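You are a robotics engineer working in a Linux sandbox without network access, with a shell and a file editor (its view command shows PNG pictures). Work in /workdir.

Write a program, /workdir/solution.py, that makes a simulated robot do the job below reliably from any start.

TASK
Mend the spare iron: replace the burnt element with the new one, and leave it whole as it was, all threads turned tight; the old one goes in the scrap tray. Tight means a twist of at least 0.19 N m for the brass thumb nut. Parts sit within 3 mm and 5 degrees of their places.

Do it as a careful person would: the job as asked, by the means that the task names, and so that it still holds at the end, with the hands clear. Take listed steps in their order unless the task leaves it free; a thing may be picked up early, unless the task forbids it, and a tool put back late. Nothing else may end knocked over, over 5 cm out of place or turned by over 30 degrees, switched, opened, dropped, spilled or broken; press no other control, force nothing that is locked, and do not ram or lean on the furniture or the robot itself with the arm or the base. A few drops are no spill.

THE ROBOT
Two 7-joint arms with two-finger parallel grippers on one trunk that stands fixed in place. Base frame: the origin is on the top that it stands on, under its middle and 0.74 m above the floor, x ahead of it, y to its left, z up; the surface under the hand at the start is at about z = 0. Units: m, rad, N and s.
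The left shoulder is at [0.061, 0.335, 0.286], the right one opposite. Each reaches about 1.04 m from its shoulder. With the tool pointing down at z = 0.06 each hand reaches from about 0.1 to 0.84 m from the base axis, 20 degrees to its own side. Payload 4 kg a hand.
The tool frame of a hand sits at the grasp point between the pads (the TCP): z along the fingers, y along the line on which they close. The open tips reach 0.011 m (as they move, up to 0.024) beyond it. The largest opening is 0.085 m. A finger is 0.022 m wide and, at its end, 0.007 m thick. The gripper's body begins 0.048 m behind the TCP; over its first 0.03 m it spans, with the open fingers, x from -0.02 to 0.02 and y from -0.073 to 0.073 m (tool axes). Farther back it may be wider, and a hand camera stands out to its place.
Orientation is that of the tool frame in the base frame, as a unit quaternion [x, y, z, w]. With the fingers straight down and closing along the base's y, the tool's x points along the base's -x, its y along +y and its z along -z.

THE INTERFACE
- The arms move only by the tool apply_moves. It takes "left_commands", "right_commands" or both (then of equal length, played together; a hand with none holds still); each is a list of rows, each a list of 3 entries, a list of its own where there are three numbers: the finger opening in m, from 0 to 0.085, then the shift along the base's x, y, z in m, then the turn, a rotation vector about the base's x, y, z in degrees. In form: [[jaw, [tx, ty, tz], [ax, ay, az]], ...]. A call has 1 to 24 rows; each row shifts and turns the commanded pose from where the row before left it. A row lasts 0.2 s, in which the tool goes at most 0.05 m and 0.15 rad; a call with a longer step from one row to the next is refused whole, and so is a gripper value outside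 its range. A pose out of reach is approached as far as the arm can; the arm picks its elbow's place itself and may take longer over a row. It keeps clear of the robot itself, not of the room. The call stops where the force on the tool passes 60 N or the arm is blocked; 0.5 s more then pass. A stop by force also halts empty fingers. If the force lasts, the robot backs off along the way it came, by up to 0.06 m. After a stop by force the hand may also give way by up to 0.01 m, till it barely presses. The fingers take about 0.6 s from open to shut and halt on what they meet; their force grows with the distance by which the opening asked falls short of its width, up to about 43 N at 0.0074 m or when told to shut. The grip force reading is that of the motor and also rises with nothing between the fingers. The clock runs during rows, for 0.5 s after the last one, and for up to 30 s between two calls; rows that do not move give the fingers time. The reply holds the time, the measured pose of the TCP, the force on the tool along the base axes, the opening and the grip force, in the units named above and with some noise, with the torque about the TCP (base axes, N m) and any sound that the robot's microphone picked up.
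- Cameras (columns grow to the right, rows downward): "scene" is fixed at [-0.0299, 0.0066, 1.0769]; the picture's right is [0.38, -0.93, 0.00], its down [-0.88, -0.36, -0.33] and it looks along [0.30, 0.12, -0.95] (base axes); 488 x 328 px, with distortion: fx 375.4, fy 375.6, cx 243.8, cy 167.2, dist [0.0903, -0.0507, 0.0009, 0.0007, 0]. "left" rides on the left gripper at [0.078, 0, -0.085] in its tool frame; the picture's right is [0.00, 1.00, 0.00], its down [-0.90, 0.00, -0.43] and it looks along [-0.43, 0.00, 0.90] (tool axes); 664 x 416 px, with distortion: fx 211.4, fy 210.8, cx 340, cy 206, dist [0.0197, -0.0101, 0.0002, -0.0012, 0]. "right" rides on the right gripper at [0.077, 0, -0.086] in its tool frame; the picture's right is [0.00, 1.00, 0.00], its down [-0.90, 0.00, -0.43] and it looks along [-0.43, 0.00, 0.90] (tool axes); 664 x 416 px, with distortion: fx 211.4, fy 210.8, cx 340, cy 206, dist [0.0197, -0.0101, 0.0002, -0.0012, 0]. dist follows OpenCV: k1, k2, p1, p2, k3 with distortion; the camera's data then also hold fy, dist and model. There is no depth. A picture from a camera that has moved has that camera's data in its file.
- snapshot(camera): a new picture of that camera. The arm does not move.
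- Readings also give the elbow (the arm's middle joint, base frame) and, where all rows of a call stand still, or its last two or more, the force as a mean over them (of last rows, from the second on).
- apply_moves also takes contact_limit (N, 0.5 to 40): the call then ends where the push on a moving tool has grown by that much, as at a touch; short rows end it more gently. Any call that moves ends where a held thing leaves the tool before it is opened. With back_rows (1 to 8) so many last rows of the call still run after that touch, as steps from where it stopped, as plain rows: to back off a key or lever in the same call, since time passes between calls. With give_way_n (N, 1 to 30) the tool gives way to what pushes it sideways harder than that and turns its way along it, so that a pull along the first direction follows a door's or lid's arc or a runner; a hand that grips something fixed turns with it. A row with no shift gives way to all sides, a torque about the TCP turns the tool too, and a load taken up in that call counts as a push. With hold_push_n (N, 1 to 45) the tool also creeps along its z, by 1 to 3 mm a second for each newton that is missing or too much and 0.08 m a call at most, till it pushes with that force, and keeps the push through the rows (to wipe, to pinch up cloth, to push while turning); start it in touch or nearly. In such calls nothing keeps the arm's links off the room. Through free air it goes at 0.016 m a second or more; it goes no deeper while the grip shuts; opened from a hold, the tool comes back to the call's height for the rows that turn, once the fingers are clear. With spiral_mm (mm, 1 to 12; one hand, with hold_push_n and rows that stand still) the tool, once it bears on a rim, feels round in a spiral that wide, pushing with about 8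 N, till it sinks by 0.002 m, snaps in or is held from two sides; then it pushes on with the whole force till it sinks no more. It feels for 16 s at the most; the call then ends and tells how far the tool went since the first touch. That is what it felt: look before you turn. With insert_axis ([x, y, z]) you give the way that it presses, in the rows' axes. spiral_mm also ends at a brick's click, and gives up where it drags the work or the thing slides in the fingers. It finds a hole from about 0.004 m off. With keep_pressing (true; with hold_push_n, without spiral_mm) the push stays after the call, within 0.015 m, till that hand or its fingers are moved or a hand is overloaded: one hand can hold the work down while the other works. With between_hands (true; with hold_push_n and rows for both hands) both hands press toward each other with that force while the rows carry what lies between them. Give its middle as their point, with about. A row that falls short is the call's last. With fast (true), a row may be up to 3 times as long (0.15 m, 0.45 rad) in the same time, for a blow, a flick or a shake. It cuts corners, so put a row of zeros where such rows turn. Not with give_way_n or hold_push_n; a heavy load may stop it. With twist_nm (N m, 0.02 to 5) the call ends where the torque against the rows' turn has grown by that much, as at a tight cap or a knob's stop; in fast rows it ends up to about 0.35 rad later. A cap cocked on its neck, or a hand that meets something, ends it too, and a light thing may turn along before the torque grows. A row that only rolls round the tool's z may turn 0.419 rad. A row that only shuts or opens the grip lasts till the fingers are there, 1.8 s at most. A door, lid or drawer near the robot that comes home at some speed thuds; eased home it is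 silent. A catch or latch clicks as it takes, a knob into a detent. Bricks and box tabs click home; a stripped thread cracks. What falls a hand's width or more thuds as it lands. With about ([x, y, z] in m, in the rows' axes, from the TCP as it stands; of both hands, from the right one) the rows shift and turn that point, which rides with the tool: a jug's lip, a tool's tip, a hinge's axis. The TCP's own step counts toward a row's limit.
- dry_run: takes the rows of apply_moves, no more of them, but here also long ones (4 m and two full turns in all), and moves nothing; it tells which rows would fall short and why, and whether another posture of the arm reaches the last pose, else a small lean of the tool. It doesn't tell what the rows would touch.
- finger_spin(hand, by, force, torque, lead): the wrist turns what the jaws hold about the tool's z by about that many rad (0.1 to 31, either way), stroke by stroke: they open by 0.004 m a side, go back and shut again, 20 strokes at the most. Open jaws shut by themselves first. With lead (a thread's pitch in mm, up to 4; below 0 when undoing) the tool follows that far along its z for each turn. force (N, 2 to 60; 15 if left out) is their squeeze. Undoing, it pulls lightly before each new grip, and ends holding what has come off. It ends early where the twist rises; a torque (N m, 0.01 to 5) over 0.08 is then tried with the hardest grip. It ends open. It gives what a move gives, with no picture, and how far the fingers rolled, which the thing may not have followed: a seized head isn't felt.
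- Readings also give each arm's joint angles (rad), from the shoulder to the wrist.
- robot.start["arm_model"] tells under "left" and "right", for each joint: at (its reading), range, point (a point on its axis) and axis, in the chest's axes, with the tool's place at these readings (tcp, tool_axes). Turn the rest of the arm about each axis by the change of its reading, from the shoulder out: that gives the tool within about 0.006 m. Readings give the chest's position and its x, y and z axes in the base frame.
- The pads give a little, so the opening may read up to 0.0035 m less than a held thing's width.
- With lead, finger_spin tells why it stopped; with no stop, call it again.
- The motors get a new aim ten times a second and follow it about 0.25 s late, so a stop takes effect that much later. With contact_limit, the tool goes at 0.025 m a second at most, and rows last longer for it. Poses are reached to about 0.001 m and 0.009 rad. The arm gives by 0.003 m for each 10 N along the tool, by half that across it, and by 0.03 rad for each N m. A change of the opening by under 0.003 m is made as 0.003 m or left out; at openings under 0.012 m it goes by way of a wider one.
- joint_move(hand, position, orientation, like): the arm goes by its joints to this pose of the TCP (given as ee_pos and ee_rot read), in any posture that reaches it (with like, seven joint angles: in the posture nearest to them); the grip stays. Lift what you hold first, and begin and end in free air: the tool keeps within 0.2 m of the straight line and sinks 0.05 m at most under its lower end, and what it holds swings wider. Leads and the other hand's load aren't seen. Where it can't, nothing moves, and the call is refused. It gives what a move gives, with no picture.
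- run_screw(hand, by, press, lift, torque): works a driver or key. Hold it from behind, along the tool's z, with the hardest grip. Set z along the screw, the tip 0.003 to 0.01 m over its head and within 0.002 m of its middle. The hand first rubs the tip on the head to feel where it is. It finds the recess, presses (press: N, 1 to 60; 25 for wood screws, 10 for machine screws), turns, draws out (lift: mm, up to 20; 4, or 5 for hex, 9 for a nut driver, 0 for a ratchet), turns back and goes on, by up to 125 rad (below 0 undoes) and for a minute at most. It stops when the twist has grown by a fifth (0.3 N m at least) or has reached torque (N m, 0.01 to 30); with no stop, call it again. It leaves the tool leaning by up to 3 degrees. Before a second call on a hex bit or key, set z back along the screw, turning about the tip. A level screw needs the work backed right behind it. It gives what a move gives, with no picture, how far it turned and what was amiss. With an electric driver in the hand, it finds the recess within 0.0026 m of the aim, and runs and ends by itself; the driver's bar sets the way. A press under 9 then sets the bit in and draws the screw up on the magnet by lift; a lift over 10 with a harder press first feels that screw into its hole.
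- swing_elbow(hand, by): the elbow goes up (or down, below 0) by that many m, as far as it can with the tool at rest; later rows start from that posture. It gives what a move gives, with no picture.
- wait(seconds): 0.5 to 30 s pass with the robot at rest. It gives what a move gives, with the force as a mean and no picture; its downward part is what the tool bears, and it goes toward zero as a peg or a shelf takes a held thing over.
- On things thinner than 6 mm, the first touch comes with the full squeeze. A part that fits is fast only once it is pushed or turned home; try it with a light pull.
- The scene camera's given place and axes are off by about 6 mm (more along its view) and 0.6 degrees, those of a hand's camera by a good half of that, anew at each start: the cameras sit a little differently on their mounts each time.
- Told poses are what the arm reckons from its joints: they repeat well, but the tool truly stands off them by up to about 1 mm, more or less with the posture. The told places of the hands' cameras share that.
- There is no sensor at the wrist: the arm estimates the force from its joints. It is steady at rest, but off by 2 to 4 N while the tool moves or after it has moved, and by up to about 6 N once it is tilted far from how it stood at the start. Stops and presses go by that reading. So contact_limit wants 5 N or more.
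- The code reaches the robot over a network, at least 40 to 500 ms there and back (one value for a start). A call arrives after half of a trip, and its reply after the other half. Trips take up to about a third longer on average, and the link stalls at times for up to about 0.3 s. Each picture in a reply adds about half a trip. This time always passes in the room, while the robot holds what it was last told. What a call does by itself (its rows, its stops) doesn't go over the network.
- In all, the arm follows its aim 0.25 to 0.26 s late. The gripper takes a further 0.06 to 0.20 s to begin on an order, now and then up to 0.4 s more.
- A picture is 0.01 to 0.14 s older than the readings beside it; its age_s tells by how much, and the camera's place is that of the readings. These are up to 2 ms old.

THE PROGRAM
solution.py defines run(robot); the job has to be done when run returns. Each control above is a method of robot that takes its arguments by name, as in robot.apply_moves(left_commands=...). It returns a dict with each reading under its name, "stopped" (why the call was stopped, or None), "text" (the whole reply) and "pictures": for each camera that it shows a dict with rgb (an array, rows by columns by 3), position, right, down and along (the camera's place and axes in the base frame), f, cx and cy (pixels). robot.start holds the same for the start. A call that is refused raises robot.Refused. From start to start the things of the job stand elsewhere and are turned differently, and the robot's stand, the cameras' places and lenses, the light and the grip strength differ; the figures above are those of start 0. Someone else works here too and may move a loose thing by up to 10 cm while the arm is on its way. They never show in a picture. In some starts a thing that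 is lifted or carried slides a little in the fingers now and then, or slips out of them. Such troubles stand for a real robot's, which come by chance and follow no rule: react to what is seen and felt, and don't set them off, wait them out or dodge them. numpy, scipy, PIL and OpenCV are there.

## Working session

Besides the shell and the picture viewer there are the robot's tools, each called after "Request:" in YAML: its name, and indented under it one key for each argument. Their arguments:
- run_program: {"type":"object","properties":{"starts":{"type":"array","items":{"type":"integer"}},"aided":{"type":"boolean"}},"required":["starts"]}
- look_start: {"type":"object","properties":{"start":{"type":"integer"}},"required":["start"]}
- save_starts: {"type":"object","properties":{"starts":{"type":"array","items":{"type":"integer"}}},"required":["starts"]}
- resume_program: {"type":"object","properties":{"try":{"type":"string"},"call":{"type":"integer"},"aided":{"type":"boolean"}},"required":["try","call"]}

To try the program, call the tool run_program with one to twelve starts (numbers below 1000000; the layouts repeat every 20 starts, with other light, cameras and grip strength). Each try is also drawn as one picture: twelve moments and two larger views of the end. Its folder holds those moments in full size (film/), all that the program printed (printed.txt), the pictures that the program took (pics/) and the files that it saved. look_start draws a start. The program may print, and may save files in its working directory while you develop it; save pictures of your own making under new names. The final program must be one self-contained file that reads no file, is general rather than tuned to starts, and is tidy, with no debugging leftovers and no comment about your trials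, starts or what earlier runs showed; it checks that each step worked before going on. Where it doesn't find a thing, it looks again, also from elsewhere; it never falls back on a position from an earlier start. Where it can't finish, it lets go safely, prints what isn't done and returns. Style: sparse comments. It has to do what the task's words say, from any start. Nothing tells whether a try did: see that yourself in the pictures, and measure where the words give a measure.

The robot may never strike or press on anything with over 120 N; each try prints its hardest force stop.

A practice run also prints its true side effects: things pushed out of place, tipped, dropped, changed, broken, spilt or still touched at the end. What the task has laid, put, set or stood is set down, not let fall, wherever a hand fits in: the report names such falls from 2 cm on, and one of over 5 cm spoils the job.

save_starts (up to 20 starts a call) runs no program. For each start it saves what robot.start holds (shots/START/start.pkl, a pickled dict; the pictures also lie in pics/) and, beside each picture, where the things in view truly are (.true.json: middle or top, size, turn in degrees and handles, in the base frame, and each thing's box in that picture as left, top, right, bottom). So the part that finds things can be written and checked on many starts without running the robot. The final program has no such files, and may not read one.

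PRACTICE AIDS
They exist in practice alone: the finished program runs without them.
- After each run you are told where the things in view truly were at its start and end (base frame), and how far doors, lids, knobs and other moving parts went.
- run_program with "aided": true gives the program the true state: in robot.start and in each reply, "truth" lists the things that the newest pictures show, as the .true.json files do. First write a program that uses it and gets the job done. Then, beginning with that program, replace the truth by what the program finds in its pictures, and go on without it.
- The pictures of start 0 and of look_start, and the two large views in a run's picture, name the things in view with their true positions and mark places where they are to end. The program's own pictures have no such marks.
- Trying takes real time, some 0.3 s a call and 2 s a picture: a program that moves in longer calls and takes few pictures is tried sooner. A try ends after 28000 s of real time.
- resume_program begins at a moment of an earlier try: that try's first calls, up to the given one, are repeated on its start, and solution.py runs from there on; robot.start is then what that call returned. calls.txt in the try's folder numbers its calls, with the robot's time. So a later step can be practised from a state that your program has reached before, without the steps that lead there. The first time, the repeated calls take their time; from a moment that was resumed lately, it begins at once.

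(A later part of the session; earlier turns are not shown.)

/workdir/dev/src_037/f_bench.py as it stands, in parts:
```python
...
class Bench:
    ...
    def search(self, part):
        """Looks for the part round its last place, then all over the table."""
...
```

Request:
run_program:
  starts: [76,77,78,79,80,81,82,83,84,85,86,87]
  aided: false

```text
start 76: the program ran to its end; ended at 833 s after 496 calls; force stops 0; side effects: none; picture: runs/038_start76/film.png
truly, at the start (base frame, m): new element middle [0.273, -0.253, 0.012], turned 41.0 degrees; iron cover middle [0.28, 0.022, 0.072], turned -90.0 degrees; brass thumb nut middle [0.28, 0.123, 0.064], turned -90.0 degrees; brass thumb nut middle [0.28, -0.058, 0.064], turned -90.0 degrees; scrap tray top [0.316, 0.377, 0.004], turned -105.0 degrees; iron leaflet middle [0.628, 0.04, 0.133], turned -91.0 degrees; scrap tray middle [0.316, 0.377, 0.014], turned -105.0 degrees; soleplate middle [0.28, 0.022, 0.038], turned -90.0 degrees; rubber service mat middle [0.28, 0.02, 0.005], turned -90.0 degrees
truly, at the end (base frame, m): iron cover middle [0.279, 0.024, 0.072], turned -90.0 degrees; brass thumb nut middle [0.278, 0.125, 0.064], turned -165.0 degrees; brass thumb nut middle [0.279, -0.056, 0.064], turned -136.0 degrees; burnt element middle [0.316, 0.377, 0.016], turned -105.0 degrees; rubber service mat middle [0.28, 0.021, 0.005], turned -90.0 degrees; soleplate middle [0.279, 0.024, 0.038], turned -90.0 degrees; striped t-shirt middle [0.218, -0.711, 0.032], its own corners (two of the hem, then the upper outer ends) [[0.139, -0.715, 0.001], [0.211, -0.707, 0.001], [0.267, -0.809, 0.001], [0.163, -0.634, 0.001]], the middle of its top edge [0.302, -0.733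, 0.005], 20% lying open; iron leaflet middle [0.628, 0.04, 0.133], turned -91.0 degrees
The iron is mended.

start 77: the program ran to its end; ended at 963 s after 505 calls; force stops 0; side effects: none; picture: runs/038_start77/film.png
truly, at the start (base frame, m): new element middle [0.269, -0.318, 0.012], turned 150.0 degrees; iron cover middle [0.28, -0.028, 0.072], turned -90.0 degrees; brass thumb nut middle [0.28, 0.073, 0.064], turned -90.0 degrees; brass thumb nut middle [0.28, -0.108, 0.064], turned -90.0 degrees; scrap tray top [0.3, 0.282, 0.004], turned -83.0 degrees; iron leaflet middle [0.633, -0.059, 0.133], turned -90.0 degrees; scrap tray middle [0.3, 0.282, 0.014], turned -83.0 degrees; soleplate middle [0.28, -0.028, 0.038], turned -90.0 degrees; rubber service mat middle [0.28, -0.03, 0.005], turned -90.0 degrees
truly, at the end (base frame, m): new element middle [0.277, -0.025, 0.033], turned -91.0 degrees; pressure plate middle [0.277, -0.025, 0.036], turned -90.0 degrees; iron cover middle [0.277, -0.028, 0.072], turned -90.0 degrees; brass thumb nut middle [0.277, 0.074, 0.064], turned -75.0 degrees; brass thumb nut middle [0.276, -0.107, 0.064], turned -135.0 degrees; burnt element middle [0.302, 0.284, 0.016], turned 97.0 degrees; scrap tray top [0.3, 0.282, 0.004], turned -83.0 degrees; rubber service mat middle [0.279, -0.029, 0.005], turned -90.0 degrees; soleplate middle [0.277, -0.028, 0.038], turned -90.0 degrees; iron leaflet middle [0.633, -0.059, 0.133], turned -90.0 degrees; scrap tray middle [0.3, 0.282, 0.014], turned -83.0 degrees
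The iron is mended.

start 78: the program ran to its end; ended at 1063 s after 508 calls; force stops 0; side effects: none; picture: runs/038_start78/film.png
truly, at the start (base frame, m): new element middle [0.268, -0.281, 0.012], turned -153.0 degrees; iron cover middle [0.28, 0.072, 0.072], turned -90.0 degrees; brass thumb nut middle [0.28, 0.173, 0.064], turned -90.0 degrees; brass thumb nut middle [0.28, -0.008, 0.064], turned -90.0 degrees; scrap tray top [0.264, 0.429, 0.004], turned -80.0 degrees; soleplate middle [0.28, 0.072, 0.038], turned -90.0 degrees; rubber service mat middle [0.28, 0.07, 0.005], turned -90.0 degrees; iron leaflet middle [0.62, 0.077, 0.133], turned -93.0 degrees; scrap tray middle [0.264, 0.429, 0.014], turned -80.0 degrees
truly, at the end (base frame, m): iron cover middle [0.28, 0.072, 0.072], turned -90.0 degrees; brass thumb nut middle [0.282, 0.173, 0.064], turned 109.0 degrees; brass thumb nut middle [0.28, -0.008, 0.064], turned 114.0 degrees; burnt element middle [0.263, 0.429, 0.016], turned -80.0 degrees; scrap tray top [0.264, 0.429, 0.004], turned -80.0 degrees; rubber service mat middle [0.28, 0.07, 0.005], turned -90.0 degrees; soleplate middle [0.281, 0.071, 0.038], turned -91.0 degrees; scrap tray middle [0.264, 0.429, 0.014], turned -80.0 degrees; iron leaflet middle [0.62, 0.077, 0.133], turned -93.0 degrees
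The iron is mended.

start 79: the program ran to its end; ended at 845 s after 520 calls; force stops 0; side effects: none; picture: runs/038_start79/film.png
truly, at the start (base frame, m): new element middle [0.322, -0.356, 0.012], turned 17.0 degrees; iron cover middle [0.28, -0.028, 0.072], turned -90.0 degrees; brass thumb nut middle [0.28, 0.073, 0.064], turned -90.0 degrees; brass thumb nut middle [0.28, -0.108, 0.064], turned -90.0 degrees; scrap tray top [0.263, 0.325, 0.004], turned -99.0 degrees; iron leaflet middle [0.616, -0.014, 0.133], turned -86.0 degrees; scrap tray middle [0.263, 0.325, 0.014], turned -99.0 degrees; soleplate middle [0.28, -0.028, 0.038], turned -90.0 degrees; rubber service mat middle [0.28, -0.03, 0.005], turned -90.0 degrees
truly, at the end (base frame, m): pressure plate middle [0.274, -0.026, 0.036], turned -90.0 degrees; iron cover middle [0.275, -0.028, 0.072], turned -90.0 degrees; brass thumb nut middle [0.275, 0.074, 0.064], turned -118.0 degrees; brass thumb nut middle [0.275, -0.107, 0.064], turned -135.0 degrees; burnt element middle [0.262, 0.325, 0.016], turned 81.0 degrees; scrap tray top [0.263, 0.325, 0.004], turned -99.0 degrees; rubber service mat middle [0.279, -0.029, 0.005], turned -90.0 degrees; soleplate middle [0.275, -0.028, 0.038], turned -90.0 degrees; iron leaflet middle [0.616, -0.014, 0.133], turned -86.0 degrees; scrap tray middle [0.263, 0.325, 0.014], turned -99.0 degrees
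The iron is mended.

start 80: the program ran to its end; ended at 859 s after 502 calls; force stops 0; side effects: none; picture: runs/038_start80/film.png
truly, at the start (base frame, m): new element middle [0.344, -0.241, 0.012], turned -9.0 degrees; iron cover middle [0.28, 0.072, 0.072], turned -90.0 degrees; brass thumb nut middle [0.28, 0.173, 0.064], turned -90.0 degrees; brass thumb nut middle [0.28, -0.008, 0.064], turned -90.0 degrees; scrap tray top [0.261, 0.416, 0.004], turned -71.0 degrees; soleplate middle [0.28, 0.072, 0.038], turned -90.0 degrees; rubber service mat middle [0.28, 0.07, 0.005], turned -90.0 degrees; iron leaflet middle [0.615, 0.121, 0.133], turned -92.0 degrees; scrap tray middle [0.261, 0.416, 0.014], turned -71.0 degrees
truly, at the end (base frame, m): iron cover middle [0.278, 0.072, 0.072], turned -91.0 degrees; brass thumb nut middle [0.28, 0.174, 0.064], turned 107.0 degrees; brass thumb nut middle [0.278, -0.007, 0.064], turned 112.0 degrees; burnt element middle [0.261, 0.418, 0.016], turned 109.0 degrees; scrap tray top [0.261, 0.416, 0.004], turned -71.0 degrees; rubber service mat middle [0.28, 0.07, 0.005], turned -90.0 degrees; soleplate middle [0.279, 0.072, 0.038], turned -91.0 degrees; scrap tray middle [0.261, 0.416, 0.014], turned -71.0 degrees; iron leaflet middle [0.615, 0.121, 0.133], turned -92.0 degrees
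The iron is mended.

start 81: the program ran to its end; ended at 923 s after 520 calls; force stops 0; side effects: none; picture: runs/038_start81/film.png
truly, at the start (base frame, m): new element middle [0.312, -0.454, 0.012], turned -21.0 degrees; iron cover middle [0.28, -0.128, 0.072], turned -90.0 degrees; brass thumb nut middle [0.28, -0.027, 0.064], turned -90.0 degrees; brass thumb nut middle [0.28, -0.208, 0.064], turned -90.0 degrees; scrap tray top [0.295, 0.229, 0.004], turned -107.0 degrees; iron leaflet middle [0.63, -0.148, 0.133], turned -91.0 degrees; soleplate middle [0.28, -0.128, 0.038], turned -90.0 degrees; rubber service mat middle [0.28, -0.13, 0.005], turned -90.0 degrees
truly, at the end (base frame, m): iron cover middle [0.28, -0.13, 0.072], turned -90.0 degrees; brass thumb nut middle [0.279, -0.21, 0.064], turned -141.0 degrees; rubber service mat middle [0.28, -0.131, 0.005], turned -90.0 degrees; soleplate middle [0.28, -0.131, 0.038], turned -90.0 degrees; striped t-shirt middle [0.218, -0.861, 0.032], its own corners (two of the hem, then the upper outer ends) [[0.139, -0.865, 0.001], [0.211, -0.857, 0.001], [0.268, -0.959, 0.001], [0.164, -0.784, 0.001]], the middle of its top edge [0.302, -0.883, 0.005], 20% lying open; iron leaflet middle [0.63, -0.148, 0.133], turned -91.0 degrees
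The iron is mended.

start 82: the program ran to its end; ended at 1143 s after 523 calls; force stops 0; side effects: none; picture: runs/038_start82/film.png
truly, at the start (base frame, m): new element middle [0.224, -0.479, 0.012], turned -149.0 degrees; iron cover middle [0.23, -0.128, 0.072], turned -90.0 degrees; brass thumb nut middle [0.23, -0.027, 0.064], turned -90.0 degrees; brass thumb nut middle [0.23, -0.208, 0.064], turned -90.0 degrees; scrap tray top [0.266, 0.213, 0.004], turned -104.0 degrees; iron leaflet middle [0.574, -0.162, 0.133], turned -90.0 degrees; soleplate middle [0.23, -0.128, 0.038], turned -90.0 degrees
truly, at the end (base frame, m): iron cover middle [0.231, -0.129, 0.072], turned -90.0 degrees; brass thumb nut middle [0.231, -0.028, 0.064], turned -138.0 degrees; brass thumb nut middle [0.23, -0.209, 0.064], turned 124.0 degrees; burnt element middle [0.266, 0.212, 0.016], turned -104.0 degrees; rubber service mat middle [0.23, -0.13, 0.005], turned -90.0 degrees; soleplate middle [0.231, -0.129, 0.038], turned -90.0 degrees; striped t-shirt middle [0.168, -0.861, 0.032], its own corners (two of the hem, then the upper outer ends) [[0.089, -0.865, 0.001], [0.161, -0.857, 0.001], [0.217, -0.959, 0.001], [0.113, -0.784, 0.001]], the middle of its top edge [0.252, -0.883, 0.005], 20% lying open; iron leaflet middle [0.574, -0.162, 0.133], turned -90.0 degrees
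The iron is mended.

start 83: the program ran to its end; ended at 981 s after 503 calls; force stops 0; side effects: none; picture: runs/038_start83/film.png
truly, at the start (base frame, m): new element middle [0.276, -0.294, 0.012], turned -106.0 degrees; iron cover middle [0.28, 0.072, 0.072], turned -90.0 degrees; brass thumb nut middle [0.28, 0.173, 0.064], turned -90.0 degrees; brass thumb nut middle [0.28, -0.008, 0.064], turned -90.0 degrees; scrap tray top [0.286, 0.432, 0.004], turned -73.0 degrees; soleplate middle [0.28, 0.072, 0.038], turned -90.0 degrees; rubber service mat middle [0.28, 0.07, 0.005], turned -90.0 degrees; iron leaflet middle [0.618, 0.107, 0.133], turned -91.0 degrees; scrap tray middle [0.286, 0.432, 0.014], turned -73.0 degrees
truly, at the end (base frame, m): iron cover middle [0.281, 0.07, 0.072], turned -90.0 degrees; brass thumb nut middle [0.281, 0.172, 0.064], turned 110.0 degrees; brass thumb nut middle [0.281, -0.009, 0.064], turned 115.0 degrees; burnt element middle [0.286, 0.432, 0.016], turned -73.0 degrees; scrap tray top [0.286, 0.432, 0.004], turned -73.0 degrees; rubber service mat middle [0.28, 0.07, 0.005], turned -90.0 degrees; soleplate middle [0.281, 0.07, 0.038], turned -90.0 degrees; scrap tray middle [0.286, 0.432, 0.014], turned -73.0 degrees; iron leaflet middle [0.618, 0.107, 0.133], turned -91.0 degrees
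The iron is mended.

start 84: the program ran to its end; ended at 1066 s after 506 calls; force stops 0; side effects: none; picture: runs/038_start84/film.png
truly, at the start (base frame, m): new element middle [0.352, -0.299, 0.012], turned -27.0 degrees; iron cover middle [0.28, 0.072, 0.072], turned -90.0 degrees; brass thumb nut middle [0.28, 0.173, 0.064], turned -90.0 degrees; brass thumb nut middle [0.28, -0.008, 0.064], turned -90.0 degrees; scrap tray top [0.252, 0.43, 0.004], turned -76.0 degrees; iron leaflet middle [0.622, 0.043, 0.133], turned -90.0 degrees; scrap tray middle [0.252, 0.43, 0.014], turned -76.0 degrees; rubber service mat middle [0.28, 0.07, 0.005], turned -90.0 degrees; soleplate middle [0.28, 0.072, 0.038], turned -90.0 degrees
truly, at the end (base frame, m): iron cover middle [0.279, 0.07, 0.072], turned -90.0 degrees; brass thumb nut middle [0.28, 0.171, 0.064], turned 113.0 degrees; brass thumb nut middle [0.279, -0.01, 0.064], turned 116.0 degrees; burnt element middle [0.251, 0.432, 0.016], turned 104.0 degrees; scrap tray top [0.252, 0.43, 0.004], turned -76.0 degrees; rubber service mat middle [0.28, 0.069, 0.005], turned -90.0 degrees; soleplate middle [0.28, 0.07, 0.038], turned -90.0 degrees; scrap tray middle [0.252, 0.43, 0.014], turned -76.0 degrees; iron leaflet middle [0.622, 0.043, 0.133], turned -90.0 degrees
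The iron is mended.

start 85: the program ran to its end; ended at 865 s after 507 calls; force stops 0; side effects: none; picture: runs/038_start85/film.png
truly, at the start (base frame, m): new element middle [0.298, -0.265, 0.012], turned 122.0 degrees; iron cover middle [0.28, 0.022, 0.072], turned -90.0 degrees; brass thumb nut middle [0.28, 0.123, 0.064], turned -90.0 degrees; brass thumb nut middle [0.28, -0.058, 0.064], turned -90.0 degrees; scrap tray top [0.294, 0.345, 0.004], turned -89.0 degrees; iron leaflet middle [0.626, 0.058, 0.133], turned -89.0 degrees; rubber service mat middle [0.28, 0.02, 0.005], turned -90.0 degrees; soleplate middle [0.28, 0.022, 0.038], turned -90.0 degrees; scrap tray middle [0.294, 0.345, 0.014], turned -89.0 degrees
truly, at the end (base frame, m): new element middle [0.278, 0.027, 0.033], turned -91.0 degrees; pressure plate middle [0.279, 0.027, 0.036], turned -91.0 degrees; iron cover middle [0.279, 0.025, 0.072], turned -91.0 degrees; brass thumb nut middle [0.28, 0.126, 0.064], turned -160.0 degrees; brass thumb nut middle [0.277, -0.055, 0.064], turned -129.0 degrees; burnt element middle [0.295, 0.347, 0.016], turned 91.0 degrees; scrap tray top [0.294, 0.345, 0.004], turned -89.0 degrees; rubber service mat middle [0.28, 0.021, 0.005], turned -90.0 degrees; soleplate middle [0.279, 0.024, 0.038], turned -91.0 degrees; iron leaflet middle [0.626, 0.058, 0.133], turned -89.0 degrees; scrap tray middle [0.294, 0.345, 0.014], turned -89.0 degrees
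The iron is mended.

start 86: the program ran to its end; ended at 905 s after 504 calls; force stops 0; side effects: none; picture: runs/038_start86/film.png
truly, at the start (base frame, m): new element middle [0.268, -0.319, 0.012], turned 139.0 degrees; iron cover middle [0.28, -0.028, 0.072], turned -90.0 degrees; brass thumb nut middle [0.28, 0.073, 0.064], turned -90.0 degrees; brass thumb nut middle [0.28, -0.108, 0.064], turned -90.0 degrees; scrap tray top [0.333, 0.321, 0.004], turned -76.0 degrees; iron leaflet middle [0.626, -0.069, 0.133], turned -90.0 degrees; scrap tray middle [0.333, 0.321, 0.014], turned -76.0 degrees; soleplate middle [0.28, -0.028, 0.038], turned -90.0 degrees; rubber service mat middle [0.28, -0.03, 0.005], turned -90.0 degrees
truly, at the end (base frame, m): iron cover middle [0.276, -0.029, 0.072], turned -90.0 degrees; brass thumb nut middle [0.277, 0.073, 0.064], turned -117.0 degrees; brass thumb nut middle [0.277, -0.108, 0.064], turned -132.0 degrees; burnt element middle [0.334, 0.321, 0.016], turned 104.0 degrees; scrap tray top [0.333, 0.321, 0.004], turned -76.0 degrees; rubber service mat middle [0.279, -0.03, 0.005], turned -90.0 degrees; soleplate middle [0.277, -0.029, 0.038], turned -90.0 degrees; iron leaflet middle [0.626, -0.069, 0.133], turned -90.0 degrees; scrap tray middle [0.333, 0.321, 0.014], turned -76.0 degrees
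The iron is mended.

start 87: the program ran to its end; ended at 1052 s after 530 calls; force stops 0; side effects: none; picture: runs/038_start87/film.png
truly, at the start (base frame, m): new element middle [0.306, -0.262, 0.012], turned -12.0 degrees; iron cover middle [0.23, 0.022, 0.072], turned -90.0 degrees; brass thumb nut middle [0.23, 0.123, 0.064], turned -90.0 degrees; brass thumb nut middle [0.23, -0.058, 0.064], turned -90.0 degrees; scrap tray top [0.252, 0.375, 0.004], turned -107.0 degrees; iron leaflet middle [0.568, -0.008, 0.133], turned -91.0 degrees; scrap tray middle [0.252, 0.375, 0.014], turned -107.0 degrees; soleplate middle [0.23, 0.022, 0.038], turned -90.0 degrees; rubber service mat middle [0.23, 0.02, 0.005], turned -90.0 degrees
truly, at the end (base frame, m): iron cover middle [0.228, 0.024, 0.072], turned -91.0 degrees; brass thumb nut middle [0.23, 0.125, 0.064], turned -68.0 degrees; brass thumb nut middle [0.228, -0.056, 0.064], turned 161.0 degrees; burnt element middle [0.253, 0.377, 0.016], turned 74.0 degrees; scrap tray top [0.252, 0.375, 0.004], turned -107.0 degrees; rubber service mat middle [0.23, 0.021, 0.005], turned -90.0 degrees; soleplate middle [0.229, 0.024, 0.038], turned -91.0 degrees; iron leaflet middle [0.568, -0.008, 0.133], turned -91.0 degrees; scrap tray middle [0.252, 0.375, 0.014], turned -107.0 degrees
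The iron is mended.
```

View /workdir/runs/038_start81/film.png

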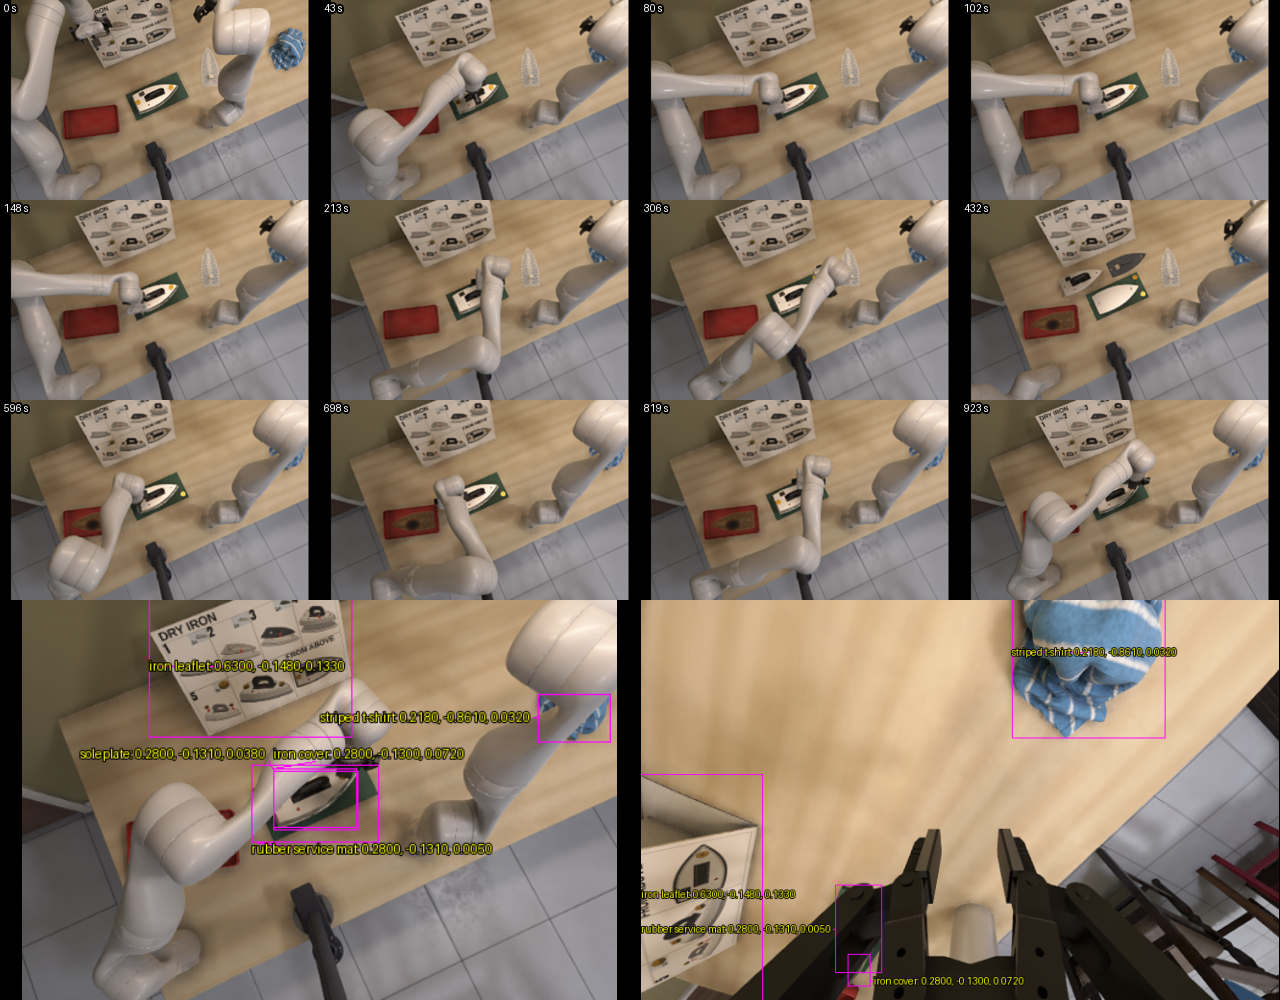

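```bash
cd /workdir; ls runs/038_start81 runs/038_start81/film; ls runs/038_start81/pics | tail -8; for s in $(seq 76 87); do echo -n "$s: "; cat runs/038_start$s/printed.txt | tr '\n' ' '; echo; done; tail -12 runs/038_start81/calls.txt | cut -c1-250
```

```text
runs/038_start81:
calls.txt
film
film.png
pics
printed.txt
solution.py

runs/038_start81/film:
00_0s.png
01_43s.png
02_80s.png
03_102s.png
04_148s.png
05_213s.png
06_306s.png
07_432s.png
08_596s.png
09_698s.png
10_819s.png
11_923s.png
549_left.json
549_left.png
555_left.json
555_left.png
560_left.json
560_left.png
565_left.json
565_left.png
76: The iron is mended. 
77: The iron is mended. 
78: The iron is mended. 
79: The iron is mended. 
80: The iron is mended. 
81: The iron is mended. 
82: The iron is mended. 
83: The iron is mended. 
84: The iron is mended. 
85: The iron is mended. 
86: The iron is mended. 
87: The iron is mended. 
509 895.2 s apply_moves
510 896.7 s apply_moves
511 901.1 s apply_moves
512 901.2 s snapshot
513 902.5 s apply_moves
514 905.0 s apply_moves
515 906.8 s apply_moves
516 918.7 s finger_spin
517 919.7 s apply_moves
518 920.9 s apply_moves
519 921.9 s apply_moves
520 923.1 s apply_moves
```

```bash
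cd /workdir; python - <<'E'
import glob,cv2,numpy as np,re
ims=[]
for s in range(76,88):
    im=cv2.imread(sorted(glob.glob(f'runs/038_start{s}/film/*.png'))[-1]); im=cv2.resize(im,(488,328)); cv2.putText(im,str(s),(8,24),0,0.8,(0,255,255),2); ims.append(im)
cv2.imwrite('v/end038.png',np.vstack([np.hstack(ims[i:i+3]) for i in range(0,12,3)]))
p=sorted(glob.glob('runs/038_start81/pics/*.png'),key=lambda f:int(re.search(r'/(\d+)_',f.split('pics')[1])[1]))
print([f.split('/')[-1] for f in p[-26:]])
sel=[p[k] for k in (-17,-16,-15,-14,-13,-1)]
ims=[cv2.imread(f) for f in sel]
for im,f in zip(ims,sel): cv2.putText(im,f.split('/')[-1],(8,24),0,0.8,(0,0,255),2)
cv2.imwrite('v/s81.png',np.vstack([np.hstack(ims[i:i+2]) for i in range(0,6,2)]))
E
```

```text
['435_left.png', '440_left.png', '447_left.png', '452_left.png', '458_left.png', '464_left.png', '470_left.png', '483_left.png', '486_left.png', '490_left.png', '494_left.png', '496_left.png', '500_left.png', '503_left.png', '509_left.png', '511_left.png', '515_left.png', '521_left.png', '527_left.png', '532_left.png', '537_left.png', '543_left.png', '549_left.png', '555_left.png', '560_left.png', '565_left.png']
```

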